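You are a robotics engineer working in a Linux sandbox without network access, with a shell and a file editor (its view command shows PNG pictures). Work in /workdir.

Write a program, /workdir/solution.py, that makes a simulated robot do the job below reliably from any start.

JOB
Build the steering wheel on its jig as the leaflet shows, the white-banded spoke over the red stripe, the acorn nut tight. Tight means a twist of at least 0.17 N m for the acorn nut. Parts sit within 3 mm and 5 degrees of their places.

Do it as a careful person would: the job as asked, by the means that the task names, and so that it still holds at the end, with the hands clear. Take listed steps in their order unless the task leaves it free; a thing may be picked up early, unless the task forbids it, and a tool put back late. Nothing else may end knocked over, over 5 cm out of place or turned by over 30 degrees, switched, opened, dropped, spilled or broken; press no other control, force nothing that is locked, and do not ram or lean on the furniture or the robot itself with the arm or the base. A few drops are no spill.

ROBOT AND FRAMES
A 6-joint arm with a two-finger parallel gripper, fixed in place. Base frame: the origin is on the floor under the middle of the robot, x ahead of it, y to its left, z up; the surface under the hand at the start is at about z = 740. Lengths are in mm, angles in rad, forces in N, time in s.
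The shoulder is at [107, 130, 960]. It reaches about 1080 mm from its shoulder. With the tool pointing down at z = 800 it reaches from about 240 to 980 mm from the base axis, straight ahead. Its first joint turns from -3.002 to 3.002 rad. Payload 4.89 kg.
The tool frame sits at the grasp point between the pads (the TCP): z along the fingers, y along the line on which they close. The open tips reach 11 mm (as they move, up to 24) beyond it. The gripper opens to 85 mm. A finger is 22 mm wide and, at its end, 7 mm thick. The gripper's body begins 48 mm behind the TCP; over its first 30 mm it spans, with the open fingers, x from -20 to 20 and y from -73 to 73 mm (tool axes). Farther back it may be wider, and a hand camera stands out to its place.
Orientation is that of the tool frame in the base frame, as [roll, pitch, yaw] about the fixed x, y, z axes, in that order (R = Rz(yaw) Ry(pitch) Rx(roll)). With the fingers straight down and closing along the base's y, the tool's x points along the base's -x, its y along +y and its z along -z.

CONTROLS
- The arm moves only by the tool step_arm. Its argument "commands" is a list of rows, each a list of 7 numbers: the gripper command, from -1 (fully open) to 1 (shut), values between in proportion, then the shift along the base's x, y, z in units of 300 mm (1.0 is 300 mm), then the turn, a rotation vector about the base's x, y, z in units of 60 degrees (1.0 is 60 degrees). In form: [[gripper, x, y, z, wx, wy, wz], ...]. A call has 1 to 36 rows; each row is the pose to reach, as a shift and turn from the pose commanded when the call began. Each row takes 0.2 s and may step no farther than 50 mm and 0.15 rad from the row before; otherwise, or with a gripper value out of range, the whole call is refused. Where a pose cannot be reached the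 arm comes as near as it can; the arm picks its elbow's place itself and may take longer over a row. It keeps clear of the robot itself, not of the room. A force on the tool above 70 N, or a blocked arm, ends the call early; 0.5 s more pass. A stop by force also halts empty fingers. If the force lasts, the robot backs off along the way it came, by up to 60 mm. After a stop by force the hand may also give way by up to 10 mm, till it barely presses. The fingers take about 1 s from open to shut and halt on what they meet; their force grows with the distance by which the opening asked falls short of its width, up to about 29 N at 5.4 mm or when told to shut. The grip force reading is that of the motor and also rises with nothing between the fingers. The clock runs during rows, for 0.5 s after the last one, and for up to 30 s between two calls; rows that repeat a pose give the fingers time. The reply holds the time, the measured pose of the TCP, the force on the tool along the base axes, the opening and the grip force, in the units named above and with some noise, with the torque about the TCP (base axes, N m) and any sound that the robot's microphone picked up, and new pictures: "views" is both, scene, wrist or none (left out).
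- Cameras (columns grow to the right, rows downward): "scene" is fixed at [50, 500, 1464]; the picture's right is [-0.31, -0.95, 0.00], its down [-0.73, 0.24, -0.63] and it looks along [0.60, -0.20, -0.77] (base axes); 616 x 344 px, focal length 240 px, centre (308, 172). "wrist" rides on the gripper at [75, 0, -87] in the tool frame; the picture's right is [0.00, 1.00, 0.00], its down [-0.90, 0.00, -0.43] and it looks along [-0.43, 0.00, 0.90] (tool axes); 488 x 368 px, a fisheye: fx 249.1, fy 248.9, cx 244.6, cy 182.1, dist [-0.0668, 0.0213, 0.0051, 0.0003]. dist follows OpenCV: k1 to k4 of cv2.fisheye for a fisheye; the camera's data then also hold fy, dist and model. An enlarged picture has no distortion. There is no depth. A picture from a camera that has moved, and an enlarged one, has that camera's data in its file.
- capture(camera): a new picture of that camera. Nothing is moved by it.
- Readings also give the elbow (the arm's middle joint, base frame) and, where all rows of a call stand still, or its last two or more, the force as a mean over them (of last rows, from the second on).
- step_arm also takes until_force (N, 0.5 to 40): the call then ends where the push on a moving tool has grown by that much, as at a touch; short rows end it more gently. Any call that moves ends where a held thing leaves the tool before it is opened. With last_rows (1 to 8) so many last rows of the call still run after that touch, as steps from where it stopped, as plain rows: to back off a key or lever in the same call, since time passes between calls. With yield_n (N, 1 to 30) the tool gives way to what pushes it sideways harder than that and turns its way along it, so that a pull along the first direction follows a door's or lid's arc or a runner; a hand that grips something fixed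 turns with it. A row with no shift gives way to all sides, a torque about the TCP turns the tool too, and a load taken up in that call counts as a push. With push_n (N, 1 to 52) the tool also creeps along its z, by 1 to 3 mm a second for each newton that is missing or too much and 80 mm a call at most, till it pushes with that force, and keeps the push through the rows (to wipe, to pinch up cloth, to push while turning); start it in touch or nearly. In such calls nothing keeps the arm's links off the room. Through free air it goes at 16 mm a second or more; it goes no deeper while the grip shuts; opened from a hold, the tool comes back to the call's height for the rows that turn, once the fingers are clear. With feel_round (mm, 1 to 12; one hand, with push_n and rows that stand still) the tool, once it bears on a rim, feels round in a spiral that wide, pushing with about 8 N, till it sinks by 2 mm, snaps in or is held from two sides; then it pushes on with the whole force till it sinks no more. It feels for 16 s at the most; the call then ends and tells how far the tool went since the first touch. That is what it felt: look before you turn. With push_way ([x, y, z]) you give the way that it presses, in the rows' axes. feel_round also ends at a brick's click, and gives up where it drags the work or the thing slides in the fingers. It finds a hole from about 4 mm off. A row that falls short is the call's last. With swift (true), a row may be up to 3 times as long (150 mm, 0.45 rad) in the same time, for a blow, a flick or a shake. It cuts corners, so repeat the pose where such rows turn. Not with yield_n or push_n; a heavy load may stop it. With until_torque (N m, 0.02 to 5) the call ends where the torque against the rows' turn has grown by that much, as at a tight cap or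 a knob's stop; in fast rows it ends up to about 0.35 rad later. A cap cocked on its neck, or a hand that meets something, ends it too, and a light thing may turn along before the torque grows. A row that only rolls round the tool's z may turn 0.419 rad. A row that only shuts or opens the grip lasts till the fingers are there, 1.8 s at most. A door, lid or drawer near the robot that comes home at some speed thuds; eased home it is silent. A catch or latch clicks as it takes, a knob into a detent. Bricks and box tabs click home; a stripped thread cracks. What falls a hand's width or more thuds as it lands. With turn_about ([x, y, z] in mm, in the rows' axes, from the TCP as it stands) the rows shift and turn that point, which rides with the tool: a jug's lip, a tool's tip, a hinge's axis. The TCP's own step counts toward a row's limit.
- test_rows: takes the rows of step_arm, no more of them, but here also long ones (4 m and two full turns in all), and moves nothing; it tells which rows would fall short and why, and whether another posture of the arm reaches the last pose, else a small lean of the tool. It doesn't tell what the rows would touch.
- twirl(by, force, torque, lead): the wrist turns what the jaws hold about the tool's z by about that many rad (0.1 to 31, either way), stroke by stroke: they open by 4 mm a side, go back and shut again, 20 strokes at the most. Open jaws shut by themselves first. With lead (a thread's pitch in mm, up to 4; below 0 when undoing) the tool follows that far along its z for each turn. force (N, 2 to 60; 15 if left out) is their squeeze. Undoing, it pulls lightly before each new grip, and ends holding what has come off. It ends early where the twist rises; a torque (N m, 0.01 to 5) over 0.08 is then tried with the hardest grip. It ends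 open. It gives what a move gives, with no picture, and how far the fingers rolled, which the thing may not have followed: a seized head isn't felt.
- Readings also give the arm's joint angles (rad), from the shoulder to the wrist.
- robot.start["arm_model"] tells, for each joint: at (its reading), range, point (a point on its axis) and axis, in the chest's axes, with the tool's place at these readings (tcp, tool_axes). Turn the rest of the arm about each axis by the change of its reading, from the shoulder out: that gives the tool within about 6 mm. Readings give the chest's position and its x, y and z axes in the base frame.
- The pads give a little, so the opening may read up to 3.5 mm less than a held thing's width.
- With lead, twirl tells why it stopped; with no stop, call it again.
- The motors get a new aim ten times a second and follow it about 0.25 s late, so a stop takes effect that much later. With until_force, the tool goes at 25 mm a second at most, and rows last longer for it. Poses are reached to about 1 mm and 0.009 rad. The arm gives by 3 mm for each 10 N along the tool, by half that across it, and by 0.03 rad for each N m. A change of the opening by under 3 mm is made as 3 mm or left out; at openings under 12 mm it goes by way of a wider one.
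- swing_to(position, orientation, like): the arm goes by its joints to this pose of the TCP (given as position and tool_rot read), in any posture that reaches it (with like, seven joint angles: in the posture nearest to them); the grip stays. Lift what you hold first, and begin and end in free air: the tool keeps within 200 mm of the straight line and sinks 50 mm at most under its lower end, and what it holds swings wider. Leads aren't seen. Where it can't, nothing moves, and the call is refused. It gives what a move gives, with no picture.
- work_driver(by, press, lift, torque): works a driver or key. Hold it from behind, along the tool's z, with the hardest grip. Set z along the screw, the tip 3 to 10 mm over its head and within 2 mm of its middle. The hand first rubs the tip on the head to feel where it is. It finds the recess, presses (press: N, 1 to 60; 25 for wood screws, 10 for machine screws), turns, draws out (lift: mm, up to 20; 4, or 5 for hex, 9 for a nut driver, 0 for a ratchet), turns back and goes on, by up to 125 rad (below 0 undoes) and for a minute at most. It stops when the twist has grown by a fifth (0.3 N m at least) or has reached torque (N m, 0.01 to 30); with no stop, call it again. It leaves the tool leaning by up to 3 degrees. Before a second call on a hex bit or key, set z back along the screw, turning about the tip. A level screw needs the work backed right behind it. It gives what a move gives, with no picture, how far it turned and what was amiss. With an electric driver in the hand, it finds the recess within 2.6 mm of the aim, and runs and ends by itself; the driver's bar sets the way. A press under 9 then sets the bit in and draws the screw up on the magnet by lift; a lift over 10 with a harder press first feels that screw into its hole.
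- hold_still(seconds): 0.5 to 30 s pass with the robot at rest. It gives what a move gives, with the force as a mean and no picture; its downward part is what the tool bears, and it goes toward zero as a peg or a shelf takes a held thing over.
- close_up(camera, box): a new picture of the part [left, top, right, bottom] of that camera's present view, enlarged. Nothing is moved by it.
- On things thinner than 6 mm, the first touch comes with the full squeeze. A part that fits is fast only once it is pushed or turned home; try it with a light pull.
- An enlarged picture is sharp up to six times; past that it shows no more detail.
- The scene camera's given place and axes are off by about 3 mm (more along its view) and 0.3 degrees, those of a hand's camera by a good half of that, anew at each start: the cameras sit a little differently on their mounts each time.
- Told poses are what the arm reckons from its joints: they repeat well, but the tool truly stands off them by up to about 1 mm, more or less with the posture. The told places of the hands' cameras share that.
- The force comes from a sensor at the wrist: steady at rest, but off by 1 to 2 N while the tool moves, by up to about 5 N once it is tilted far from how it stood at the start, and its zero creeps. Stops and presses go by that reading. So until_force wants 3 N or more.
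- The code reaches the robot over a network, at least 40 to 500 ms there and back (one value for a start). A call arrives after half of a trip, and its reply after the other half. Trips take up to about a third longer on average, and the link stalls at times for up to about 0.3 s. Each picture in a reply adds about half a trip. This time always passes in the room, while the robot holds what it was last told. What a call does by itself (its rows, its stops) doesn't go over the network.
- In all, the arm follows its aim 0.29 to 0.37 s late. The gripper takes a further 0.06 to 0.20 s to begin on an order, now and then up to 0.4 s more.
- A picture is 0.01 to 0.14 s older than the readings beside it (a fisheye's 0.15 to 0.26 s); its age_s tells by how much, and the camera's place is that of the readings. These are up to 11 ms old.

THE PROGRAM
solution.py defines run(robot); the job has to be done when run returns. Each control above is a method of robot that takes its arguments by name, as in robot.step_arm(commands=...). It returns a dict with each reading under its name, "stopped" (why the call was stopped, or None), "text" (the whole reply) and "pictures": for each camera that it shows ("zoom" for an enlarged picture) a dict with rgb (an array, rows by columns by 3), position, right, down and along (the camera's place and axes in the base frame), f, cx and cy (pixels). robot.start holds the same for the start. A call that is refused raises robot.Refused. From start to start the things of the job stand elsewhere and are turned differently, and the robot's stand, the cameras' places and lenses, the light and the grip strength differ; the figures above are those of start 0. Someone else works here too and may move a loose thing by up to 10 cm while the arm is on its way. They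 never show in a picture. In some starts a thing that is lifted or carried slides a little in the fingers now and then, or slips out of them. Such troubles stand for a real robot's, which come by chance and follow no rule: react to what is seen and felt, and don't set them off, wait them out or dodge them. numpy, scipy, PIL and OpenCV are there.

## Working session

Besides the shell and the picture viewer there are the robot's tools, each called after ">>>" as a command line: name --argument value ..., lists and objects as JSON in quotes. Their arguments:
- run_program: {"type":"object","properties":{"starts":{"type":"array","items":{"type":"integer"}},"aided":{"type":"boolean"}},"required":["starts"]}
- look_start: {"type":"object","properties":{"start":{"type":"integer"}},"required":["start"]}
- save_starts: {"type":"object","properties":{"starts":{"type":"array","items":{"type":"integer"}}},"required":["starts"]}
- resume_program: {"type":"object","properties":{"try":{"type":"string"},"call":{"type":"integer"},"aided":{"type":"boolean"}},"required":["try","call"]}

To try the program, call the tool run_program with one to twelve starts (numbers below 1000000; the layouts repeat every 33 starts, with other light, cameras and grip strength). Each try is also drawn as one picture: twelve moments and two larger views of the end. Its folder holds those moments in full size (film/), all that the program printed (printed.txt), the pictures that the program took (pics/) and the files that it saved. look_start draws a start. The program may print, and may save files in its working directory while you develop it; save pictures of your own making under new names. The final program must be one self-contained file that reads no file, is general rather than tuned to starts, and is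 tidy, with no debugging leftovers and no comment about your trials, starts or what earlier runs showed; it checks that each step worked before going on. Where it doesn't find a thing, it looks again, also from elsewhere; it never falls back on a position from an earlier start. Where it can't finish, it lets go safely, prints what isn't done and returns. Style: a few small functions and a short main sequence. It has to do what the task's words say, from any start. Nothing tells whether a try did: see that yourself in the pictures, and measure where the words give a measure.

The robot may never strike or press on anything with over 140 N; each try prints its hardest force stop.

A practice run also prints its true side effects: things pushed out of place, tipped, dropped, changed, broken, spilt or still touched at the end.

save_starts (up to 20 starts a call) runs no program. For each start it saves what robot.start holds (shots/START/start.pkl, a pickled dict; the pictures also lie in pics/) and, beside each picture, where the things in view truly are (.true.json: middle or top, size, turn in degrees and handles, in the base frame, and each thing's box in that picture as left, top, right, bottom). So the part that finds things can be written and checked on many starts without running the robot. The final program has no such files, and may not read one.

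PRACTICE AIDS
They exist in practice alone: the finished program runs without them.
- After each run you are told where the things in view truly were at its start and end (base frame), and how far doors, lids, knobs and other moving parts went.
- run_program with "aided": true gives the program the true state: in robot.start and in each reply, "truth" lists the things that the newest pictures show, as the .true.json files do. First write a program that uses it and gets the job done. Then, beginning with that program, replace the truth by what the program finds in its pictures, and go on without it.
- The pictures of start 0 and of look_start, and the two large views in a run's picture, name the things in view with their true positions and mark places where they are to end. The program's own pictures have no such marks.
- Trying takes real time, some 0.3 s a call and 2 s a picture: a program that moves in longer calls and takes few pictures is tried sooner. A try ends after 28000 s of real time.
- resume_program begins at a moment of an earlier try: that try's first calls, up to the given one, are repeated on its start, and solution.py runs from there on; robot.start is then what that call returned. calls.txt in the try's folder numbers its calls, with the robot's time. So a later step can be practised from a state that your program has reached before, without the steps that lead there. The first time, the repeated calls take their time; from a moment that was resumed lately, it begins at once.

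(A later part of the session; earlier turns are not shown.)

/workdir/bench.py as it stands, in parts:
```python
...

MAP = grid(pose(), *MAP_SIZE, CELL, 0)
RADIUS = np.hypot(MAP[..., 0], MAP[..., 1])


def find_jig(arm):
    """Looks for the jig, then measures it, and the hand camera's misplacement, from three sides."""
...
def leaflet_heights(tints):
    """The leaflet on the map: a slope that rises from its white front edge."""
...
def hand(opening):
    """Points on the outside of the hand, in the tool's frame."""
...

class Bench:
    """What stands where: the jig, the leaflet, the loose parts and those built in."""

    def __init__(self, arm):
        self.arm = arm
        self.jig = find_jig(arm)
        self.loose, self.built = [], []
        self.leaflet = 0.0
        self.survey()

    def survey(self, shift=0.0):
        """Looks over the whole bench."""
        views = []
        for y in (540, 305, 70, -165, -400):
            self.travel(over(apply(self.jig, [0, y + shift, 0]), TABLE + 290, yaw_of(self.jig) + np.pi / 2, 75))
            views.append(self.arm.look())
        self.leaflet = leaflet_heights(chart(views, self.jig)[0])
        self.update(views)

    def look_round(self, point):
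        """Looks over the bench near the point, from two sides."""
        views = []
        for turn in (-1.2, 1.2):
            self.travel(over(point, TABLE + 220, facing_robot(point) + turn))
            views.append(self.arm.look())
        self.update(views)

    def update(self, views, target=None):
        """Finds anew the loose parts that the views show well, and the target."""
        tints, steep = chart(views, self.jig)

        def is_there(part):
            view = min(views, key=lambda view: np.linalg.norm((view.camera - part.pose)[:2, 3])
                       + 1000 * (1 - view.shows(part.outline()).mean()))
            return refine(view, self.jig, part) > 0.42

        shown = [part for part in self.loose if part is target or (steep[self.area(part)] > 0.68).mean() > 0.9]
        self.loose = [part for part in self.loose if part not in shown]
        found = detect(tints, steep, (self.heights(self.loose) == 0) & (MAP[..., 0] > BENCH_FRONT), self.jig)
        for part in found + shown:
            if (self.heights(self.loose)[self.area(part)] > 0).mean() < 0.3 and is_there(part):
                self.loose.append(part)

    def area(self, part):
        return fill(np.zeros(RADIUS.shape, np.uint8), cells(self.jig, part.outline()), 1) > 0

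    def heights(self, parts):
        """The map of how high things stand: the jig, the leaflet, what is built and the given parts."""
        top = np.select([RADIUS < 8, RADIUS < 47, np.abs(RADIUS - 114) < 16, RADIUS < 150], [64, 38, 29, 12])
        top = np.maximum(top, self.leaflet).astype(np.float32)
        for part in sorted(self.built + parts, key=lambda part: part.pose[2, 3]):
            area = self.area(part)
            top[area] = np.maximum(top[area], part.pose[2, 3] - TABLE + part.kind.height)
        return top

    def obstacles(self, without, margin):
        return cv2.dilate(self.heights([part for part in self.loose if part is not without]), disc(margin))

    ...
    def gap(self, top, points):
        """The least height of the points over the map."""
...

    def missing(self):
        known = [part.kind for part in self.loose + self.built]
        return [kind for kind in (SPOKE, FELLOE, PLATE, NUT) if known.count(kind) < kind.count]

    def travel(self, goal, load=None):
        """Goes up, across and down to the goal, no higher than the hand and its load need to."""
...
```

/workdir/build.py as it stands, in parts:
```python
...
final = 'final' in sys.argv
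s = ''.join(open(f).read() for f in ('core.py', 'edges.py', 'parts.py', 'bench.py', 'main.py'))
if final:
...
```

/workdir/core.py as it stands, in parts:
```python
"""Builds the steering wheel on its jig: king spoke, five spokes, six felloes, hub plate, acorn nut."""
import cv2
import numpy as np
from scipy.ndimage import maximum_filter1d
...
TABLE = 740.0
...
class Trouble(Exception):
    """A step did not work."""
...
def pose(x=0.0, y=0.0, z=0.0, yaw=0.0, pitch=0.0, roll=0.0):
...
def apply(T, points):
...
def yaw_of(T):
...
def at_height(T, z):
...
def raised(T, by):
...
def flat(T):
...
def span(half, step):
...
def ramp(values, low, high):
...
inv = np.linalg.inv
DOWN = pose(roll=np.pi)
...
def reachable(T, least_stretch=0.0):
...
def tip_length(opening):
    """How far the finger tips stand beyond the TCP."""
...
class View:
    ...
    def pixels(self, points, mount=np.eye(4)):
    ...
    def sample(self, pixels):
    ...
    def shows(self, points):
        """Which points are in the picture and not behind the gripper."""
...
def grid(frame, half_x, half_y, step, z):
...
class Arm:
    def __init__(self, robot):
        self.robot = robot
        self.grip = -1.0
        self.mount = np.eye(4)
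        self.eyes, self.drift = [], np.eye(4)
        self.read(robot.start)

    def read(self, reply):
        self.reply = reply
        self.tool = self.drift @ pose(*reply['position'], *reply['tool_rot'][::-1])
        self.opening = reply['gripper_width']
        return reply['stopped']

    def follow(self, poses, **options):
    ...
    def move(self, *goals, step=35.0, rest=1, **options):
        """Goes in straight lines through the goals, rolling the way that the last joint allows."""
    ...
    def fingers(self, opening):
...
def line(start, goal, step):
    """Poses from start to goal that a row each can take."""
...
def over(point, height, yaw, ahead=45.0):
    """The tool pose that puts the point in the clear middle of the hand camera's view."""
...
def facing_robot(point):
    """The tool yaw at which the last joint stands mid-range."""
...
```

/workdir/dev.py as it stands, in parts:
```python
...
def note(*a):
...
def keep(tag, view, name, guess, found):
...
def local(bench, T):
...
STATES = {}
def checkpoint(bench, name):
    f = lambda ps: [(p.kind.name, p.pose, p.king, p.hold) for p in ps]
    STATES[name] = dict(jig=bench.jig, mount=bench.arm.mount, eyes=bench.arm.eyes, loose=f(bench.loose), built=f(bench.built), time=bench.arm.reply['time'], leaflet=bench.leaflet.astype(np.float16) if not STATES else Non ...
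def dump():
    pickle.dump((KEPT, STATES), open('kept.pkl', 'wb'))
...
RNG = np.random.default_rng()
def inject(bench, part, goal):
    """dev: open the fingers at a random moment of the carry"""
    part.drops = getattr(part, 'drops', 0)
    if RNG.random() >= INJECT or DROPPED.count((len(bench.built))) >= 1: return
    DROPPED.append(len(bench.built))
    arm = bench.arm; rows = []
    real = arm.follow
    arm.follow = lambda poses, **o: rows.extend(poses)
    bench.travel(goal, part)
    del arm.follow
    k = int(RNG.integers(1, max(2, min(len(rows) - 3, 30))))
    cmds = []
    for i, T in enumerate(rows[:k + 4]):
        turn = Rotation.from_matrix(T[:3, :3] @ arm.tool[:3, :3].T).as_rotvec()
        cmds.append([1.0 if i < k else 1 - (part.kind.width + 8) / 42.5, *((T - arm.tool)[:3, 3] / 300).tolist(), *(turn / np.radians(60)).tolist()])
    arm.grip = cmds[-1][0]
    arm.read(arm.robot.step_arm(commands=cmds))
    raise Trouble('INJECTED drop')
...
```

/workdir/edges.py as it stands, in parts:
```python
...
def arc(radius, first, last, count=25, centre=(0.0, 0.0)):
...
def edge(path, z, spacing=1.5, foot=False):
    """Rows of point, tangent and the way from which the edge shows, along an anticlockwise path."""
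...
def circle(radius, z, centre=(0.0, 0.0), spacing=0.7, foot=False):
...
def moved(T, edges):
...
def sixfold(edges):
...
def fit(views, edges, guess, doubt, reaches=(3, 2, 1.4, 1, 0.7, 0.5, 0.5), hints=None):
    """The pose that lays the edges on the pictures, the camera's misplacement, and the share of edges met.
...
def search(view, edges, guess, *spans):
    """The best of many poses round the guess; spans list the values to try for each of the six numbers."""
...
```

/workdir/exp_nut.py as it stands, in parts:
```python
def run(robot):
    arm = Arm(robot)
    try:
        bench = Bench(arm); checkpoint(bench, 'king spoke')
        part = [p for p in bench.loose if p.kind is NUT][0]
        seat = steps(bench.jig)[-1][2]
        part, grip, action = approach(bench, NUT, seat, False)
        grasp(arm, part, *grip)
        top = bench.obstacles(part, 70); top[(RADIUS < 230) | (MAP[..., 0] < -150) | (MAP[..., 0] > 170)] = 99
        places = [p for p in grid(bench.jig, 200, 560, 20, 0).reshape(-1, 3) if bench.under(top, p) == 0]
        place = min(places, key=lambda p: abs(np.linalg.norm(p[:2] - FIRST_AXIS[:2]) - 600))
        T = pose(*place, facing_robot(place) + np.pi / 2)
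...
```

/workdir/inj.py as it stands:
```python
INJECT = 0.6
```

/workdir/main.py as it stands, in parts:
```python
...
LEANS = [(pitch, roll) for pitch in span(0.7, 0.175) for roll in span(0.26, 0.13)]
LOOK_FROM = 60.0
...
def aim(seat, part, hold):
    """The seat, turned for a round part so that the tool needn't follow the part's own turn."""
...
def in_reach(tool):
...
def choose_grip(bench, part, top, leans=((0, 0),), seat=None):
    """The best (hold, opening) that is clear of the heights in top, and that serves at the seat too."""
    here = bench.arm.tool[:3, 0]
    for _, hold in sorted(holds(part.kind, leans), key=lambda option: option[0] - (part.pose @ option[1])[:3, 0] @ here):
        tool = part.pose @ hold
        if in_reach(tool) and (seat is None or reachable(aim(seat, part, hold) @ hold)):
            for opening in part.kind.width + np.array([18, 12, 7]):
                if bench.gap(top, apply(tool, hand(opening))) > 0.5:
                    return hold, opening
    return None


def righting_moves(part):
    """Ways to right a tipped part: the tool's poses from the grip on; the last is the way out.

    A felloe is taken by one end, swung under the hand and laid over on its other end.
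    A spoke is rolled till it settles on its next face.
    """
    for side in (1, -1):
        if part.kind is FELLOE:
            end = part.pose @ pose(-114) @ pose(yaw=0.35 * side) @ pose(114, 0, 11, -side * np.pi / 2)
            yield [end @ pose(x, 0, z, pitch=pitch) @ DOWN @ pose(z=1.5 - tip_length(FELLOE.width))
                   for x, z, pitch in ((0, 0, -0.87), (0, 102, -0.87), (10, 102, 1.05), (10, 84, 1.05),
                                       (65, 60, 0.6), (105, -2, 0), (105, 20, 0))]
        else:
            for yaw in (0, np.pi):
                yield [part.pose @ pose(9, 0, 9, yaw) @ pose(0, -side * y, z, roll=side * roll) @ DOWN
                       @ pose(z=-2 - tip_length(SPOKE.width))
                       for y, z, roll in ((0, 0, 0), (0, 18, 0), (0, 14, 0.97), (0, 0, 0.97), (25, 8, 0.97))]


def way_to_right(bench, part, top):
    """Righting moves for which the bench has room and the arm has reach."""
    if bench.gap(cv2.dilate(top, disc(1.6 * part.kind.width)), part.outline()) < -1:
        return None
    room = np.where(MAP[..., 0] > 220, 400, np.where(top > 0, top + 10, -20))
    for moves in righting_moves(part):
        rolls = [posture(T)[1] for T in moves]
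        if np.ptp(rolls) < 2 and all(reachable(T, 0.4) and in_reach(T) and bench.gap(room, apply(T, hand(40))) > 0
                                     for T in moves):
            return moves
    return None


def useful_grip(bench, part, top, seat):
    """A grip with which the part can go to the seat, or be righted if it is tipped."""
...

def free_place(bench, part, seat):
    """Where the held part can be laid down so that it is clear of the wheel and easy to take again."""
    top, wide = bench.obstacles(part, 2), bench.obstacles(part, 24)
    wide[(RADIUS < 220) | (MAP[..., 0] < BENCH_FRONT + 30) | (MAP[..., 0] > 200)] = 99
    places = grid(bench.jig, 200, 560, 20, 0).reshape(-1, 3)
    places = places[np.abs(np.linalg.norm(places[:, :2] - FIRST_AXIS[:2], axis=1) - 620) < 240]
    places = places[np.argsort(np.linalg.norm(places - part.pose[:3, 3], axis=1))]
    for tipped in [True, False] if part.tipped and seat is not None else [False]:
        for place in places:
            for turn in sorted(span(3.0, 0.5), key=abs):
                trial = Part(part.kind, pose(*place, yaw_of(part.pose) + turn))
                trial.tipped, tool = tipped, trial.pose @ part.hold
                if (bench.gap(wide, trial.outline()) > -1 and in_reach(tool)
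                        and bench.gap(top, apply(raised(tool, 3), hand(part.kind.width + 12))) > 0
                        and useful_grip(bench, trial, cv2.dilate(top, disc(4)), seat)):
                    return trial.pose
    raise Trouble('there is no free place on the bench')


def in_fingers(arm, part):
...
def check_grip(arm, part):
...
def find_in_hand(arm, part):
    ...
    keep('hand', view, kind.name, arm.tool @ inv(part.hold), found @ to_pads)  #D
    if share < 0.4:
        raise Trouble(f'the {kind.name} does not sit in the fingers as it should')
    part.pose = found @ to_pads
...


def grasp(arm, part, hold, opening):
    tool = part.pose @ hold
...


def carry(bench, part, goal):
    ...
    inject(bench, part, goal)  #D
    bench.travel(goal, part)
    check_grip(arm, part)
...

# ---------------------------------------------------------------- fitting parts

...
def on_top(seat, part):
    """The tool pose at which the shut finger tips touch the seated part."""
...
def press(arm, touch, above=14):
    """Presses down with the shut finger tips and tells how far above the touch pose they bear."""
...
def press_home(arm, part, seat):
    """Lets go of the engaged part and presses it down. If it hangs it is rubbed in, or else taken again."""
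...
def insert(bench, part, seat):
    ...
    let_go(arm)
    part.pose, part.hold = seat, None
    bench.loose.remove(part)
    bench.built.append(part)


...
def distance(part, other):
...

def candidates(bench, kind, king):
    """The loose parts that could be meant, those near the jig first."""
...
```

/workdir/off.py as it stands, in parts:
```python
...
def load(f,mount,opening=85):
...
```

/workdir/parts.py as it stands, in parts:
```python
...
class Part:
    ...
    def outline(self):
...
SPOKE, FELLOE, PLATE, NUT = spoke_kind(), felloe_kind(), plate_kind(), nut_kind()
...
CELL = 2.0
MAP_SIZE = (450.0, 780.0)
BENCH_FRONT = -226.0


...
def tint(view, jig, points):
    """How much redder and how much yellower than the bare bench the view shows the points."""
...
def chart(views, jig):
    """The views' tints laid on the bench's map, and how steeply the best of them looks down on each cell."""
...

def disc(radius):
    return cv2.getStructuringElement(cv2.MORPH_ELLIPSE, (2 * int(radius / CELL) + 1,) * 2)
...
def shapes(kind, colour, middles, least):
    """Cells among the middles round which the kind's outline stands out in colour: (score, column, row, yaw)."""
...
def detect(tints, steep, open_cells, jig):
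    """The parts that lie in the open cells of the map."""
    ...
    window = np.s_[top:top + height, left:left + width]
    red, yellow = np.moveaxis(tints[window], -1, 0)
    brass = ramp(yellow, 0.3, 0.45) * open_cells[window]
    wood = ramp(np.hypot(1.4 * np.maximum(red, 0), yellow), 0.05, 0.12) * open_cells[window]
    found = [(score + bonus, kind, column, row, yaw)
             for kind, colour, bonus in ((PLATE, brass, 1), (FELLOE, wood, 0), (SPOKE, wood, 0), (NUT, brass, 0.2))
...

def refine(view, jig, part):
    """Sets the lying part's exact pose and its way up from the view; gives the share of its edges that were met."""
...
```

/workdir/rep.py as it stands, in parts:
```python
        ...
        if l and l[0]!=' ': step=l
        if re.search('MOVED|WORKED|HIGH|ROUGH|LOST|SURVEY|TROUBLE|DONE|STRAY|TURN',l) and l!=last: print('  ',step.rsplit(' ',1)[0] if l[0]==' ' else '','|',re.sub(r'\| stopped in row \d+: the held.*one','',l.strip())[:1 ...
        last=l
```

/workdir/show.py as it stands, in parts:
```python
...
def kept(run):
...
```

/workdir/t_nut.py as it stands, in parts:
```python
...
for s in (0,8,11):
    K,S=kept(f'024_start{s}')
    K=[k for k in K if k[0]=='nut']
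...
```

View /workdir/m.png

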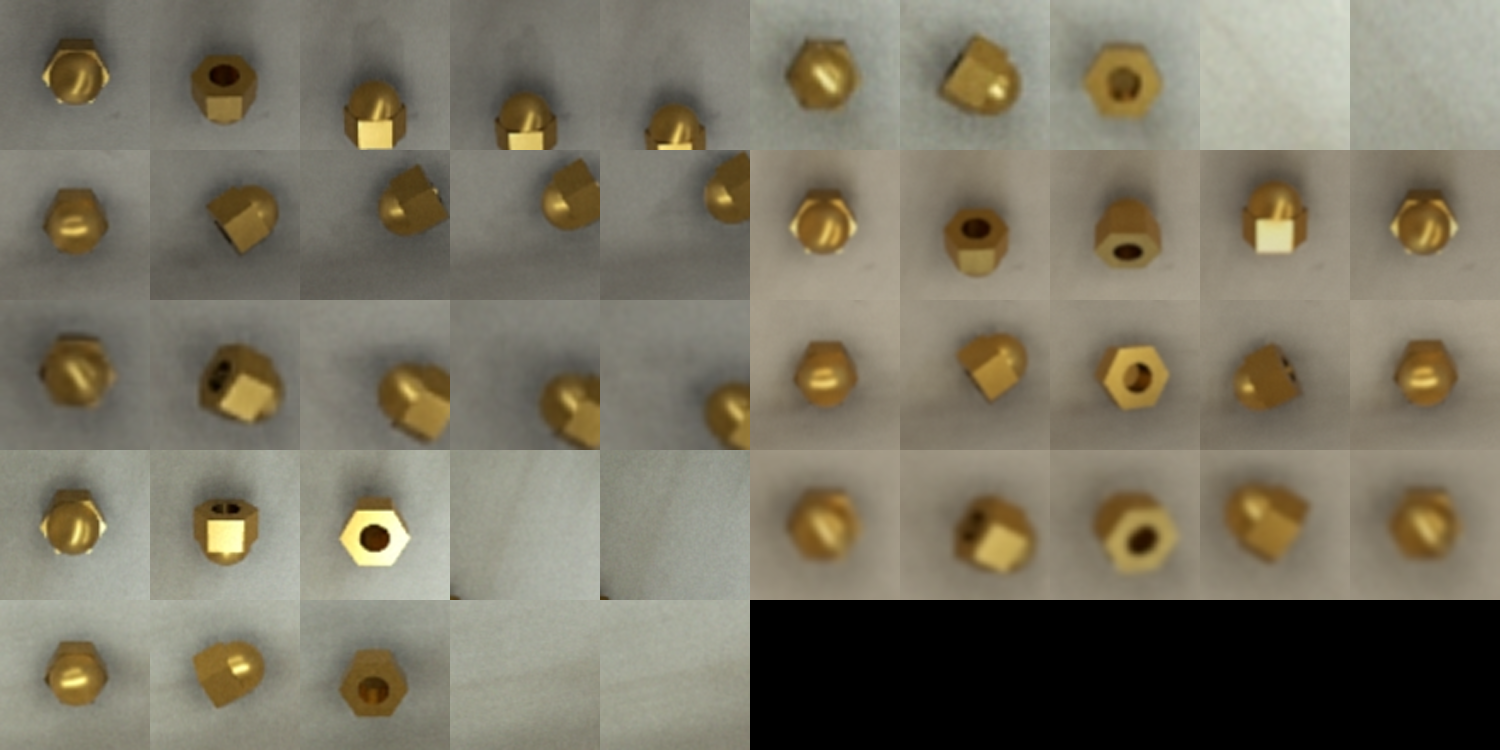

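```bash
cd /workdir && cat > t_nut2.py <<'E'
from show import *
import time
corners = arc(12 / np.cos(np.pi / 6), 30, 390, 7)
shoulder = edge(corners, 14, 0.8, True); shoulder[:, 8] = 0.6
base = moved(pose(roll=np.pi), np.vstack([edge(corners, 0, 0.8), circle(6, 0, spacing=0.5)]))
ribs = sixfold(np.array([[0, 13.86, z, 0, 0, 1, 0, 1, 0] for z in np.arange(1, 14, 1.0)]))
E=np.vstack([shoulder, edge(corners, 0, 0.8, True), base, ribs])
RESTS=[pose(), pose(-7,0,12,pitch=np.pi/2), pose(z=26,roll=np.pi)]
def dome():
    return np.vstack([[*np.r_[p*np.cos(a), 14+11.7*np.sin(a)]] for a in (0.3,0.6,0.9,1.2,1.5) for p in arc(11.7,0,340,18)])
BODY=np.vstack([np.c_[corners,np.zeros(7)],np.c_[corners,np.full(7,14)],dome()])
for s in (0,8,11):
    K,S=kept(f'024_start{s}'); jig=S['king spoke']['jig']
    K=[k for k in K if k[0]=='nut']
    lab={0:[0,1,1,1,1],8:[0,1,2],11:[0,1,2,1,0]}[s]
    for i,l in enumerate(lab):
        out=[]
        for j in range(6):
            tag,v,_,T,_=K[6*i+j]
            P=grid(T,40,40,1,15); y=tint(v,jig,P)[...,1]>0.38
            c=P[y].mean(0); G=pose(c[0],c[1],TABLE,0.3)
            sh=[]
            for r,R in enumerate(RESTS):
                e=moved(R,E if r else NUT.edges)
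                g=search(v,e,G,span(4.5,1.5),span(4.5,1.5),0,0,0,span(3.1 if r==1 else .5,0.1))
                sh.append(fit([v],e,g,[3,3,0.3,0.001,0.001,0.1],(2,1.4,1,0.7,0.5))[2])
            out.append(' '.join('%2d'%(100*x) for x in sh)+('  ' if np.argmax(sh)==l else ' X'))
        print(s,l,' | '.join(out))
E
python t_nut2.py
```

```text
0 0 88 35 54   | 78 45 41   | 77 41 44   | 83 36 52   | 79 32 35   | 76 56 53  
0 1 49 53 41   | 35 42 28   | 50 44 44 X | 38 36 36 X | 40 53 41   | 52 72 46  
0 1 45 74 33   | 41 66 35   | 48 80 47   | 55 89 35   | 46 32 36 X | 43 45 43  
0 1 41 80 31   | 56 80 32   | 49 80 43   | 55 77 42   | 42 41 36 X | 42 51 51  
0 1 44 75 37   | 57 90 42   | 44 87 37   | 46 84 45   | 41 39 36 X | 45 54 38  
8 0 86 46 53   | 80 48 57   | 94 41 49   | 82 50 44   | 99 40 44   | 57 59 63 X
8 1 39 88 39   | 41 79 47   | 36 44 31   | 60 98 38   | 41 79 26   | 58 78 48  
8 2 60 39 79   | 44 49 94   | 65 49 94   | 59 44 82   | 48 42 82   | 74 40 85  
11 0 64 42 53   | 62 44 51   | 64 32 44   | 64 42 39   | 66 42 37   | 62 46 65 X
11 1 48 36 45 X | 35 42 34   | 31 48 37   | 35 30 32 X | 38 48 37   | 53 55 50  
11 2 42 35 32 X | 40 23 42   | 50 33 55   | 43 41 31 X | 58 32 43 X | 52 47 58  
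11 1 37 50 27   | 34 54 31   | 40 72 38   | 44 86 26   | 60 96 33   | 45 46 52 X
11 0 78 43 41   | 69 41 46   | 64 35 43   | 73 37 42   | 61 29 32   | 61 49 60  
```

```bash
cd /workdir && cat > t_nut3.py <<'E'
from show import *
import time
corners = arc(12 / np.cos(np.pi / 6), 30, 330, 6)
RD=11.5
BODY=np.vstack([np.c_[corners,np.full(6,-14)],np.c_[corners,np.zeros(6)]]+[np.c_[arc(RD*np.cos(a),0,340,18),np.full(18,12*np.sin(a))] for a in (0.3,0.6,0.9,1.2,1.5)])
cands=[(0,0,s) for s in span(0.5,0.05)]+[(t,az,s) for t in np.radians([90,110,130,155,180]) for az in span(3.1,0.13) for s in (0,np.pi/6)]
PS=np.array([apply(pose(0,0,12 if t else 14,az,t)@pose(yaw=s),BODY) for t,az,s in cands])
ways=arc(1,0,345,24)
def classify(views,jig,c):
    res=[]
    for v in views:
        P=grid(pose(c[0],c[1],TABLE),26,26,0.5,13); y=tint(v,jig,P)[...,1]; m=y>0.5*np.percentile(y,90)
        seen=((P[m]-c)[:,:2]@ways.T).max(0)
        eye=v.camera[:3,3]-[c[0],c[1],TABLE]
        sh=eye+(PS-eye)*(13-eye[2])/(PS[...,2:]-eye[2])
        r=seen-(sh[...,:2]@ways.T).max(1); res.append(r-r.mean(1,keepdims=True))
    r=np.stack(res,1); shift=r.mean(1)@ways/12
    e=(r-(shift@ways.T)[:,None]).std((1,2))
    return e
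for s in (0,8,11):
    K,S=kept(f'024_start{s}'); jig=S['king spoke']['jig']
    K=[k for k in K if k[0]=='nut']
    lab={0:[0,1,1,1,1],8:[0,1,2],11:[0,1,2,1,0]}[s]
    for i,l in enumerate(lab):
        out=[]
        for js in [(j,) for j in range(5)]+[(0,2)]:
            tag,v,_,T,_=K[6*i+js[0]]
            P=grid(T,40,40,1,15); y=tint(v,jig,P)[...,1]>0.38
            c=P[y].mean(0)
            e=classify([K[6*i+j][1] for j in js],jig,c)
            b=e.argmin(); t,az,_=cands[b]
            out.append('%.2f %.2f %3d %4d'%(e[:21].min(),e[21:].min(),np.degrees(t),np.degrees((az-yaw_of(T)+np.pi)%(2*np.pi)-np.pi))+('  ' if (t>0)==(l>0) else ' X'))
        print(s,l,'|'.join(out))
E
python t_nut3.py
```

```text
0 0 0.35 0.45   0   20  |0.32 0.40   0   20  |0.31 0.38   0   20  |0.27 0.70   0   20  |0.38 0.38   0   20  |0.42 1.45   0   20  
0 1 0.74 0.38 110  178  |1.04 0.27 110  178  |1.37 0.49 110  178  |1.30 0.38 130 -174  |0.92 0.29 110  178  |1.29 0.87 110  178  
0 1 0.59 0.35  90    0  |1.46 0.27  90    0  |1.17 0.45  90    0  |0.87 0.62  90    0  |1.17 0.33  90    0  |2.03 0.50  90    0  
0 1 0.59 0.31  90    0  |1.41 0.32  90    0  |1.19 0.44  90    6  |1.23 0.85 130   14  |1.10 0.27  90    6  |2.02 0.41  90    6  
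0 1 0.62 0.30  90    6  |1.37 0.32  90    6  |1.24 0.40  90    6  |1.50 0.83 110 -119  |1.02 0.27  90    6  |1.94 0.35  90    6  
8 0 0.41 0.44   0   27  |0.31 0.40   0   27  |0.32 0.43   0   27  |0.22 0.66   0   27  |0.23 0.28   0   27  |0.39 1.42   0   27  
8 1 1.10 0.28  90  177  |1.01 0.49  90  177  |1.53 0.31  90  177  |0.51 0.36  90  177  |1.24 0.33 110  177  |1.80 0.33  90  177  
8 2 1.24 1.05 110  155  |0.35 0.27 180 -150  |0.29 0.27 180 -150  |1.15 0.36 180 -150  |0.19 0.28   0   27 X|3.17 0.96 155  -90  
11 0 0.28 0.32   0   20  |0.43 0.49   0   20  |0.34 0.39   0   20  |0.32 0.64   0   20  |0.25 0.26   0   20  |0.46 1.31   0   20  
11 1 0.65 0.27 110  178  |1.15 0.34 110  178  |1.36 0.49 110  178  |1.37 0.46 130  178  |0.95 0.28 110  178  |1.27 0.59 110  178  
11 2 0.58 0.28 155    0  |0.82 0.30 155    0  |0.83 0.33 155    0  |2.74 0.64 155    6  |0.62 0.30 155    0  |2.50 0.62 155    0  
11 1 0.70 0.37  90    0  |1.49 0.25  90    0  |0.94 0.50 110    6  |0.77 0.26  90    0  |1.22 0.34  90    0  |1.72 0.49  90    0  
11 0 0.35 0.40   0   20  |0.37 0.45   0   20  |0.31 0.34   0   20  |0.36 0.63   0   20  |0.31 0.31   0   20  |0.36 1.43   0   20  
```

```bash
cd /workdir && mkdir -p old2 && cp core.py edges.py parts.py bench.py main.py dev.py old2/ && python - <<'E'
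import re
def sub(f, a, b, n=1):
    s=open(f).read(); assert s.count(a)>=1, (f,a); open(f,'w').write(s.replace(a,b) if n==0 else s.replace(a,b,n))
def cut(f, a, b, new):
    s=open(f).read(); i=s.index(a); j=s.index(b,i) if b else len(s); open(f,'w').write(s[:i]+new+s[j:])

# ---- core
sub('core.py','import cv2\n','from collections import namedtuple\n\nimport cv2\n')
sub('core.py',"        self.grip = -1.0\n","        self.grip, self.load = -1.0, None\n")
sub('core.py',"        self.opening = reply['gripper_width']\n","        self.opening = reply['gripper_width']\n        if reply['stopped'] and 'asked' not in reply['stopped'] and 'left the tool' not in reply['stopped']: note('  STOPPED', reply['stopped'][:90], reply['time'])  #D\n")

# ---- parts
sub('parts.py','''BENCH_FRONT = -226.0
''','''MAP = grid(pose(), *MAP_SIZE, CELL, 0)
RADIUS = np.hypot(MAP[..., 0], MAP[..., 1])
BENCH_TOP = (MAP[..., 0] > -226) & (np.abs(MAP[..., 1]) < 680)
UNCLUTTERED = BENCH_TOP & (MAP[..., 0] < 225)
''')
sub('bench.py','''MAP = grid(pose(), *MAP_SIZE, CELL, 0)
RADIUS = np.hypot(MAP[..., 0], MAP[..., 1])


''','')
sub('parts.py','''def disc(radius):''','''def coloured(tints):
    """How surely the tints are those of wood or brass."""
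    return ramp(np.hypot(1.4 * np.maximum(tints[..., 0], 0), tints[..., 1]), 0.05, 0.12)


def brassy(tints):
    return ramp(tints[..., 1], 0.3, 0.45)


def disc(radius):''')
cut('parts.py',"    red, yellow = np.moveaxis(tints[window], -1, 0)","    found = [(score + bonus","    brass, wood = (colour(tints[window]) * open_cells[window] for colour in (brassy, coloured))\n")
cut('parts.py','def refine(',None,'''def contrast(view, marks):
    """How clearly the view shows the marks."""
    sides = marks[:, :3] + np.multiply.outer([-1.5, 1.5], np.cross(marks[:, 3:6], marks[:, 6:]))
    inside, outside = view.sample(view.pixels(sides))
    return np.median(np.linalg.norm(inside - outside, axis=-1))


def tipped_nut(view, jig, place):
    """Matches the nut's silhouette. Gives None if it stands upright, else its place with the dome leaning along x."""
    ground, ways = grid(place, 26, 26, 0.5, 13), arc(1, 0, 345, 24)
    yellow = tint(view, jig, ground)[..., 1]
    seen = (ground[yellow >= 0.4 * np.percentile(yellow, 90), :2] @ ways.T).max(0)
    dome = [np.c_[arc(11.5 * np.cos(up), 0, 340, 18), np.full(18, 12 * np.sin(up))] for up in span(0.6, 0.3) + 0.9]
    body = np.vstack([NUT.outline, NUT.outline - [0, 0, 14], *dome])
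    eye, results = view.camera[:3, 3], []
    for tilt, yaw, spin in product(np.radians([0, 90, 110, 130, 155, 180]), span(3.1, 0.1), (0, np.pi / 6)):
        lie = pose(0, 0, 12 if tilt else 14, yaw, tilt) @ pose(yaw=spin)
        rays = apply(place @ lie, body) - eye
        misfit = seen - ((eye + rays * (TABLE + 13 - eye[2]) / rays[:, 2:])[:, :2] @ ways.T).max(0)
        shift = misfit @ ways / 12
        error = np.std(misfit - ways @ shift)
        if tilt > 3:
            error += 0.2 - 0.4 * (contrast(view, moved(pose(*shift) @ place @ lie, circle(6, -14))) > 0.4)
        results.append((error, tilt, yaw, *shift))
    _, tilt, yaw, *shift = min(results)
    return pose(*shift) @ place @ pose(yaw=yaw) if tilt else None


def refine(view, jig, part):
    """Sets the lying part's exact pose, and from near by its way up; tells whether the view bears the part out."""
    kind = part.kind
    turns = {SPOKE: np.r_[span(0.06, 0.03), span(0.06, 0.03) + np.pi], FELLOE: span(0.08, 0.04),
             NUT: span(0.5, 0.1), PLATE: 0}[kind]
    tries = [search(view, kind.plain, part.pose, span(7.5 if kind is SPOKE else 4.5, 1.5), span(4.5, 1.5), 0, 0, 0, turn)
             for turn in np.split(np.atleast_1d(turns), 2 if kind is SPOKE else 1)]
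    fits = [fit([view], kind.plain, T, [3, 3, 0.3, 0.001, 0.001, 0.1], (2, 1.4, 1, 0.7, 0.5)) for T in tries]
    T, _, share = max(fits, key=lambda result: result[2])
    fitted = share > 0.42
    part.pose = flat(T) if fitted else part.pose
    if kind is SPOKE and fitted:
        part.king = np.median(tint(view, jig, grid(part.pose @ pose(54), 6, 4, 1, 14))[..., 0]) < 0.08
    if np.linalg.norm((view.camera - T)[:3, 3]) < 230:
        part.tipped = not fitted
        if kind.marks:
            part.tipped |= contrast(view, moved(T, np.vstack(kind.marks))) < (0.5 if kind is SPOKE else 0.16)
        if kind is NUT and share < 0.7:
            lying = tipped_nut(view, jig, part.pose)
            part.tipped, part.pose = lying is not None, part.pose if lying is None else lying
    part.seen = '%.2f %.2f' % (share, contrast(view, moved(T, np.vstack(kind.marks))) if kind.marks else 9)  #D
    return fitted
''')
sub('core.py','from collections import namedtuple\n','from collections import namedtuple\nfrom itertools import product\n')

# ---- bench
cut('bench.py','class Bench:','    def area(self','''class Bench:
    """What stands where: the jig, the leaflet, the loose parts and those built in."""

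    def __init__(self, arm):
        self.arm = arm
        self.jig = find_jig(arm)
        self.loose, self.built, self.failed_grips = [], [], []
        self.leaflet = 0.0
        self.survey()
        self.before = self.look_at_jig()

    def survey(self, shift=0.0):
        """Looks over the whole bench; gives its tints."""
        views = []
        for y in (540, 305, 70, -165, -400):
            self.travel(over(apply(self.jig, [0, y + shift, 0]), TABLE + 290, yaw_of(self.jig) + np.pi / 2, 75))
            views.append(self.arm.look())
        self.leaflet = leaflet_heights(chart(views, self.jig)[0])
        return self.update(views)

    def look_round(self, point):
        """Looks over the bench near the point, from two sides; gives its tints."""
        views = []
        for turn in (-1.2, 1.2):
            self.travel(over(point, TABLE + 220, facing_robot(point) + turn))
            views.append(self.arm.look())
        return self.update(views)

    def look_at_jig(self):
        self.travel(over(self.jig[:3, 3], TABLE + 390, facing_robot(self.jig[:3, 3]), 0))
        return self.arm.look()

    def update(self, views, target=None):
        """Finds anew the loose parts that the views show well, and the target; gives the bench's tints."""
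        tints, steep = chart(views, self.jig)
        shown = [part for part in self.loose if part is target or (steep[self.area(part)] > 0.68).mean() > 0.9]
        self.loose = [part for part in self.loose if part not in shown]
        for part in detect(tints, steep, (self.heights(self.loose) == 0) & BENCH_TOP, self.jig) + shown:
            view = min(views, key=lambda view: np.linalg.norm((view.camera - part.pose)[:2, 3])
                       + 1000 * (1 - view.shows(part.outline()).mean()))
            taken = self.heights(self.loose) > 0
            if taken[self.area(part)].mean() < 0.3:
                there = refine(view, self.jig, part) or part in shown and coloured(tints)[self.area(part)].mean() > 0.7
                if there and taken[self.area(part)].mean() < 0.06:
                    self.loose.append(part)
        return tints

''')
sub('bench.py','''    def obstacles(self, without, margin):
''','''    def obstacles(self, margin, without=None):
''')
cut('bench.py','    def missing(self)',None,'''    def travel(self, goal):
        """Goes up, across and down to the goal, no higher than the hand and its load need to."""
        arm, top = self.arm, np.maximum(self.obstacles(12), 14)
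        points = hand(arm.opening)
        if arm.load:
            points = np.vstack([points, apply(inv(arm.load.hold), arm.load.kind.outline - [0, 0, 8])])
        path = [arm.tool] + line(arm.tool, goal, 30)
        clear = maximum_filter1d([T[2, 3] + 10 - self.gap(top, apply(T, points)) for T in path], 5)
        heights = np.minimum(np.maximum.accumulate(np.maximum(clear, arm.tool[2, 3])),
                             np.maximum.accumulate(np.maximum(clear, goal[2, 3])[::-1])[::-1])
        if arm.move(*map(at_height, path, heights), goal):
            raise Trouble(f'the arm was stopped on its way: {arm.reply["stopped"]}')

    def missing(self):
        known = [part.kind for part in self.loose + self.built]
        return [kind for kind in (SPOKE, FELLOE, PLATE, NUT) if known.count(kind) < kind.count]

    def changes(self):
        """Looks at the jig: the tints there, and where it differs from how the last step left it."""
        view = self.look_at_jig()
        level = apply(self.jig, MAP + np.interp(RADIUS, [120, 200], [45, 22])[..., None] * [0, 0, 1])
        change = view.sample(view.pixels(level)) - self.before.sample(self.before.pixels(level))
        change = np.linalg.norm(change - np.median(change[RADIUS < 200], 0), axis=-1)
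        keep('change', view, None, self.before.lens, self.before.camera)  #D
        return tint(view, self.jig, level), ramp(change, 0.12, 0.25) * view.shows(level) * (RADIUS < 260)

    def stray_in(self, tints, new):
        """The missing part that best accounts for what is new in the tints, if there is one."""
        new = new * UNCLUTTERED * (self.heights(self.loose) == self.heights([]))
        found = [(score, Part(kind, self.jig @ pose(*MAP[row, column], yaw))) for kind in self.missing()
                 for colour in [brassy(tints) if kind in (PLATE, NUT) else ramp(tints[..., 0], 0.1, 0.25)]
                 for score, column, row, yaw in shapes(kind, np.minimum(colour, 0.3 + new), UNCLUTTERED, 0.38)]
        note('  STRAY look', [(round(float(s), 2), p.kind.name, local(self, p.pose)) for s, p in sorted(found, key=lambda f: -f[0])[:3]], self.arm.reply['time'])  #D
        keep('stray', self.before, None, tints.astype(np.float16), new.astype(np.float16))  #D
        return max(found, key=lambda item: item[0])[1] if found else None

    def find_stray(self, point):
        """Looks for a missing part that lies askew: on the jig, near the point, or farther off."""
        near = self.look_round(point)
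        note('  COUNT', len(self.loose) + len(self.built), [k.name for k in self.missing()])  #D
        return self.missing() and (self.stray_in(*self.changes()) or self.stray_in(near, self.heights([]) == 0)
                                   or self.stray_in(self.survey(), self.heights([]) == 0))
''')

# ---- main
sub('main.py','''        if in_reach(tool) and (seat is None or reachable(aim(seat, part, hold) @ hold)):
''','''        failed = any(np.linalg.norm(apply(inv(T) @ tool, [0, 30, 0]) - [0, 30, 0]) < 7 for T in bench.failed_grips)
        if not failed and in_reach(tool) and (seat is None or reachable(aim(seat, part, hold) @ hold)):
''')
cut('main.py','def righting_moves','def way_to_right','''def righting_moves(part):
    """Ways to right a tipped part: the tool's poses from the grip on; the last is the way out.

    A felloe is taken by one end, swung under the hand and laid over on its other end.
    A spoke is rolled till it settles on its next face. The nut is turned dome upwards.
    """
    tips = DOWN @ pose(z=-tip_length(part.kind.width))
    for side, yaw in product((1, -1), (0, np.pi)):
        if part.kind is FELLOE and not yaw:
            end = part.pose @ pose(-114) @ pose(yaw=0.35 * side) @ pose(114, 0, 11, -side * np.pi / 2)
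            yield [end @ pose(x, 0, z, pitch=pitch) @ pose(z=-1.5) @ tips
                   for x, z, pitch in ((0, 0, -0.87), (0, 102, -0.87), (10, 102, 1.05), (10, 84, 1.05),
                                       (65, 60, 0.6), (105, -2, 0), (105, 20, 0))]
        if part.kind is SPOKE:
            yield [part.pose @ pose(9, 0, 9, yaw) @ pose(0, -side * y, z, roll=side * roll) @ pose(z=2) @ tips
                   for y, z, roll in ((0, 0, 0), (0, 18, 0), (0, 14, 0.97), (0, 0, 0.97), (25, 8, 0.97))]
        if part.kind is NUT and side > 0:
            yield [part.pose @ pose(-5, 0, z, pitch=pitch) @ pose(z=-4, yaw=yaw) @ tips
                   for z, pitch in ((12, 0.7), (35, 0.7), (30, -0.7), (10, -0.7), (45, -0.7))]


''')
sub('main.py',"room = np.where(MAP[..., 0] > 220, 400,","room = np.where(MAP[..., 0] > 220, 400,")
cut('main.py','def free_place','    places = grid(bench.jig','''def free_place(bench, part, seat):
    """Where the held part can be laid down so that it is clear of the wheel and easy to take again."""
    top, wide = bench.obstacles(2), bench.obstacles(24)
    wide[(RADIUS < 220) | (cv2.erode(UNCLUTTERED.astype(np.uint8), disc(30)) == 0)] = 99
    room = np.where(top > 0, top, -40)
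''')
sub('main.py',"bench.gap(top, apply(raised(tool, 3), hand(part.kind.width + 12))) > 0","bench.gap(room, apply(tool, hand(part.kind.width + 12))) > 0")
sub('main.py','''    if share < 0.4:
''','''    if share < 0.4 or (inv(frame) @ found)[2, 2] < np.cos(0.12):
''')
cut('main.py','def grasp(','# ---------------------------------------------------------------- fitting parts','''def grasp(bench, part, hold, opening):
    arm, tool = bench.arm, part.pose @ hold
    bench.loose = [other for other in bench.loose if other is not part]
    bench.failed_grips.append(tool)
    arm.fingers(opening)
    arm.move(raised(tool, 28))
    arm.move(tool, step=5, until_force=6)
    part.hold = inv(part.pose) @ arm.tool
    tips = apply(part.hold, [0, 0, tip_length(part.kind.width)])[2]
    if (arm.tool - tool)[2, 3] > 2.5 and tips > part.kind.top - 5:
        raise Trouble(f'the fingers met something on their way to the {part.kind.name}')
    arm.fingers(0)
    note('  gripped', arm.opening, round(tips, 1), arm.reply['contact_force'], arm.reply['time'])  #D
    check_grip(arm, part)
    arm.load, bench.failed_grips = part, []


def carry(bench, part, goal):
    arm = bench.arm
    arm.move(raised(arm.tool, 30))
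    check_grip(arm, part)
    inject(bench, part, goal)  #D
    bench.travel(goal)
    check_grip(arm, part)


def let_go(arm):
    if arm.grip > 0.9 and arm.opening > 5:
        arm.fingers(arm.opening + 12)
    arm.load = None
    arm.move(raised(arm.tool, LOOK_FROM))
    arm.fingers(85)


def set_down(bench, part, seat=None):
    """Lays the held part on a free place, from which it can go on to the seat."""
    arm, place = bench.arm, free_place(bench, part, seat)
    note('  set down at', local(bench, place))  #D
    carry(bench, part, raised(place @ part.hold, 30))
    arm.move(raised(place @ part.hold, -12), step=4, until_force=4)
    let_go(arm)
    part.pose = place
    bench.loose.append(part)


def turn_over(bench, part, seat):
    """Rights the held part where it lies."""
    arm = bench.arm
    _, lifted, swung, *lowering, way_out = way_to_right(bench, part, bench.obstacles(2))
    note('  TURN over', part.kind.name, local(bench, part.pose))  #D
    arm.move(lifted, swung)
    check_grip(arm, part)
    arm.move(*lowering, step=4, until_force=20 if part.kind is FELLOE else 5)
    arm.fingers(arm.opening + 5)
    arm.move(way_out, step=5)
    let_go(arm)
    bench.loose.append(part)
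    bench.look_round(part.pose[:3, 3])


''')
sub('main.py','''    part.pose, part.hold = seat, None
    bench.loose.remove(part)
    bench.built.append(part)
''','''    part.pose = seat
    bench.built.append(part)
    bench.before = bench.look_at_jig()
''')
cut('main.py','def candidates(',None,'''def candidates(bench, step):
    """The loose parts that could be meant, those near the jig first."""
    for shift in (0, 60, None):
        parts = [part for part in bench.loose if part.kind is step.kind and (part.king or not step.king)]
        if parts:
            return sorted(parts, key=lambda part: np.linalg.norm(part.outline() - bench.jig[:3, 3], axis=1).min())
        if shift is None:
            raise Trouble(f'the {step.name} was not found')
        note('  SURVEY')  #D
        bench.survey(shift)


def plan(bench, step):
    """The part to take next, its grip, and what is to be done with it."""
    parts, seated = candidates(bench, step), Part(step.kind, step.seat)
    in_the_way = [part for part in bench.loose if step.kind is SPOKE and distance(part, seated) < 12]
    for part in parts:
        grip = set(in_the_way) <= {part} and useful_grip(bench, part, bench.obstacles(2, part), step.seat)
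        if grip:
            return part, grip, turn_over if part.tipped else insert
    for part in in_the_way + parts + sorted(bench.loose, key=lambda other: distance(other, parts[0]))[1:3]:
        grip = choose_grip(bench, part, bench.obstacles(2, part), LEANS)
        if grip:
            return part, grip, set_down
    raise Trouble(f'the {step.name} cannot be gripped where it lies')


def approach(bench, step):
    """Goes over the part to take next, until a look from there bears the plan out."""
    arm = bench.arm
    for look in range(7):
        part, grip, action = plan(bench, step)
        above = raised(part.pose @ grip[0], LOOK_FROM)
        away = inv(arm.tool) @ above
        note(' approach', part.kind.name, local(bench, part.pose), action.__name__, grip[0][:3, 3].round(), grip[1], 'seen', getattr(part, 'seen', '-'), 'tipped' * bool(part.tipped))  #D
        if look and np.linalg.norm(away[:3, 3]) < 8 + 6 * look and (away[0, 0] > 0.95 or look > 2):
            return part, grip, action
        bench.travel(above)
        count = len(bench.loose)
        bench.update([arm.look()], part)
        if len(bench.loose) < count:
            note('  LOST from sight', count, len(bench.loose))  #D
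            bench.look_round(part.pose[:3, 3])
    raise Trouble('the part to take next could not be made out')


def fetch_stray(bench, part):
    """Feels how high the stray part lies, takes it and lays it on the bench."""
    arm = bench.arm
    touch = pose(*part.pose[:2, 3], TABLE + part.kind.height + tip_length(0), facing_robot(part.pose[:3, 3])) @ DOWN
    bench.travel(raised(touch, 70))
    part.pose = raised(part.pose, max(0, press(arm, touch, 70)))
    part.king = part.kind is SPOKE and not any(other.king for other in bench.loose + bench.built)
    arm.move(raised(arm.tool, 20))
    grip = choose_grip(bench, part, bench.obstacles(2), LEANS)
    note('  STRAY', part.kind.name, local(bench, part.pose), round(part.pose[2, 3] - TABLE), grip and grip[0][:3, 3].round())  #D
    if not grip:
        raise Trouble(f'the {part.kind.name} lies where it cannot be gripped')
    grasp(bench, part, *grip)
    set_down(bench, part)


def check_built(bench):
    """Presses on each uncovered spoke and felloe that no longer looks as it did."""
    arm, (_, changed) = bench.arm, bench.changes()
    note('  changed', [round(float(changed[bench.area(part)].mean()), 2) for part in bench.built])  #D
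    for part in bench.built[::-1]:
        touch = on_top(part.pose, part)
        uncovered = bench.gap(bench.heights([]), apply(touch, [[0, 0, tip_length(0)]])) > -1
        if part.kind in (SPOKE, FELLOE) and uncovered and changed[bench.area(part)].mean() > 0.15:
            note('  CHECK', part.kind.name, local(bench, part.pose))  #D
            bench.travel(raised(touch, 30))
            bench.built.remove(part)
            arm.load = part
            press_home(arm, part, part.pose)
            let_go(arm)
            bench.built.append(part)


def recover(bench):
    """After a mishap: lays down what is still held, clears away strays and checks what is built."""
    arm = bench.arm
    spot = arm.tool[:3, 3]
    if arm.load and in_fingers(arm, arm.load):
        set_down(bench, arm.load)
    let_go(arm)
    stray = bench.find_stray(spot)
    if stray:
        fetch_stray(bench, stray)
    check_built(bench)


Step = namedtuple('Step', 'name kind seat king', defaults=[False])


def steps(jig):
    """The leaflet's steps, in their order."""
    ways = [jig @ pose(yaw=k * np.pi / 3) for k in range(6)]
    middle = pose(*jig[:3, 3], facing_robot(jig[:3, 3]))
    spokes = [Step(f'spoke {k + 1}' if k else 'king spoke', SPOKE, T @ pose(105, 0, 20), not k) for k, T in enumerate(ways)]
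    felloes = [Step(f'felloe {k + 1}', FELLOE, T @ pose(114, 0, 29)) for k, T in enumerate(ways)]
    return spokes + felloes + [Step('hub plate', PLATE, raised(middle, 38)), Step('acorn nut', NUT, raised(middle, 53))]


def open_steps(bench):
    return [step for step in steps(bench.jig)
            if not any(np.allclose(part.pose[:3, 3], step.seat[:3, 3]) for part in bench.built)]


def build(bench):
    """Works on the first open step until none is left, or until it gets no farther."""
    trouble, most_built, rounds = None, 0, 0
    while open_steps(bench):
        most_built, rounds = max(most_built, len(bench.built)), 0 if len(bench.built) > most_built else rounds + 1
        if rounds > 16:
            raise trouble or Trouble('the part could not be brought to its place')
        try:
            if trouble:
                recover(bench)
            trouble, step = None, open_steps(bench)[0]
            checkpoint(bench, step.name)  #D
            part, grip, action = approach(bench, step)
            grasp(bench, part, *grip)
            action(bench, part, step.seat if part.kind is step.kind else None)
        except Trouble as mishap:
            note('  TROUBLE', mishap, '|', bench.arm.reply['stopped'], local(bench, bench.arm.tool), round(bench.arm.tool[2, 3] - TABLE), bench.arm.reply['time'])  #D
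            trouble = mishap


def withdraw(arm):
    """Lowers what may still be held till it rests, lets go and takes the hand clear."""
    if arm.grip > 0.9 and arm.opening > 5:
        arm.move(at_height(arm.tool, TABLE), step=5, until_force=4)
    if arm.tool[2, 3] < TABLE + 220:
        let_go(arm)
        arm.move(at_height(arm.tool, TABLE + 280))


def run(robot):
    arm, bench = Arm(robot), None
    try:
        bench = Bench(arm)
        note('jig', bench.jig[:2, 3].round(1), arm.mount[:3, 3].round(1), len(bench.loose))  #D
        build(bench)
        note('DONE', arm.reply['time'])  #D
    except Trouble as trouble:
        left = ', '.join(step.name for step in open_steps(bench)) if bench else 'the whole wheel'
        print(f'Not done: {left} ({trouble}).')
    finally:  #D
        dump()  #D
    withdraw(arm)
''')
sub('dev.py','''def checkpoint(bench, name):
''','''def checkpoint(bench, name):
    if name in STATES: return
    note(name, bench.arm.reply['time'])
''')
sub('dev.py',"bench.travel(goal, part)","bench.travel(goal)")
sub('dev.py',"k = int(RNG.integers(1, max(2, min(len(rows) - 3, 30))))","""ks = [k for k in range(1, max(2, len(rows) - 3))]
    near = [k for k in ks if np.linalg.norm((rows[k + 1] - bench.jig)[:2, 3]) < 220]
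    k = int(RNG.choice(near if near and RNG.random() < 0.4 else ks[:30]))""")
sub('rep.py',"STRAY|TURN","STRAY [a-k,m-z]|TURN|CHECK|STOPPED")
E
grep -n "BENCH_FRONT\|obstacles(" *.py | grep -v "^solution\|^exp_\|^t[0-9_]" ; python build.py inj.py && cat > t_nut4.py <<'E'
from show import *
import time
for s in (0,8,11):
    K,S=kept(f'024_start{s}'); jig=S['king spoke']['jig']
    K=[k for k in K if k[0]=='nut']
    lab={0:[0,1,1,1,1],8:[0,1,2],11:[0,1,2,1,0]}[s]
    for i,l in enumerate(lab):
        out=[]
        for j in range(5):
            tag,v,_,T,_=K[6*i+j]
            P=grid(T,40,40,1,15); y=tint(v,jig,P)[...,1]>0.38
            c=P[y].mean(0); p=Part(NUT,pose(c[0]+1,c[1]-1,TABLE,1.0)); t=time.time()
            refine(v,jig,p); L=inv(T)@p.pose
            out.append('%d %s (%3.0f %3.0f %4.0f)'%(p.tipped,p.seen[:4],L[0,3],L[1,3],np.degrees(yaw_of(L)))+('  ' if p.tipped==(l>0) else ' X'))
        print(s,l,'|'.join(out),'%.2f'%(time.time()-t))
E
python t_nut4.py
```

```text
bench.py:120:    def obstacles(self, margin, without=None):
bench.py:134:        arm, top = self.arm, np.maximum(self.obstacles(12), 14)
main.py:89:    top, wide = bench.obstacles(2), bench.obstacles(24)
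main.py:190:    _, lifted, swung, *lowering, way_out = way_to_right(bench, part, bench.obstacles(2))
main.py:335:        grip = set(in_the_way) <= {part} and useful_grip(bench, part, bench.obstacles(2, part), step.seat)
main.py:339:        grip = choose_grip(bench, part, bench.obstacles(2, part), LEANS)
main.py:372:    grip = choose_grip(bench, part, bench.obstacles(2), LEANS)
off4.py:27:    op=seen&(np.hypot(L[...,0],L[...,1])>152)&(L[...,0]>BENCH_FRONT)&(np.abs(L[...,1])<680)
0 0 0 0.88 (  0  -0   60)  |0 0.77 ( -0  -0   61)  |0 0.80 ( -0   0   61)  |0 0.55 (  0  -1   71)  |0 0.80 ( -1  -1   59)   0.04
0 1 1 0.48 (-11   0 -179)  |1 0.43 (-11  -0 -180)  |1 0.40 (-13   0 -179)  |1 0.38 ( -4   0 -179)  |1 0.46 (-12   0 -175)   0.10
0 1 1 0.42 (-16  -0    1)  |1 0.43 (-15  -1    3)  |1 0.49 (-15  -1    2)  |1 0.57 (-17   1  172)  |1 0.43 (-15  -1    4)   0.11
0 1 1 0.45 (-21  -1    1)  |1 0.35 (-21  -0    3)  |1 0.49 (-21  -0    1)  |1 0.46 (-20   2   23)  |1 0.46 (-21  -0    7)   0.10
0 1 1 0.47 (-27   0    8)  |1 0.56 (-27   0    7)  |1 0.42 (-27  -0    4)  |1 0.53 (-37  -3 -157)  |1 0.44 (-27  -0    8)   0.10
8 0 0 0.85 ( -0   1   61)  |0 0.80 ( -0   1   61)  |0 0.93 ( -0   1   61)  |0 0.50 (  0   2  103)  |0 0.99 ( -1   1   60)   0.04
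8 1 1 0.44 ( -7  -0  179)  |1 0.38 ( -7  -1  176)  |1 0.29 ( -6  -1 -178)  |1 0.50 ( -5  -1 -176)  |1 0.54 ( -7   0  180)   0.10
8 2 1 0.57 ( -7   4  157)  |1 0.45 (  0   0 -149)  |1 0.54 (  1   0  -88)  |0 0.71 (  2   0   61) X|1 0.51 (  0   0 -180)   0.09
11 0 0 0.65 (  1   1   60)  |1 0.63 (  3  -4 -122) X|1 0.62 ( -2  -3 -122) X|0 0.36 (  8   0   78)  |0 0.69 ( -1   1   63)   0.10
11 1 1 0.47 (-12  -1  180)  |1 0.33 (-12  -1 -179)  |1 0.35 (-13  -1 -179)  |1 0.45 ( -4  -0  178)  |1 0.41 (-13  -0 -179)   0.10
11 2 1 0.29 (  0  -1    4)  |1 0.45 ( -0  -2    3)  |1 0.51 ( -1  -1   -2)  |1 0.36 (  3  -1    4)  |1 0.63 ( -1  -1   -0)   0.10
11 1 1 0.35 (  8  -0   -2)  |1 0.36 (  8  -0   -2)  |1 0.48 (  9   0   10)  |1 0.51 (  8  -0   -0)  |1 0.58 (  7  -0    2)   0.10
11 0 0 0.78 (  0   0   60)  |0 0.72 ( -0   1   59)  |1 0.65 ( -3  -4  -61) X|0 0.49 ( -0  -1   81)  |0 0.63 ( -1   0   61)   0.10
```

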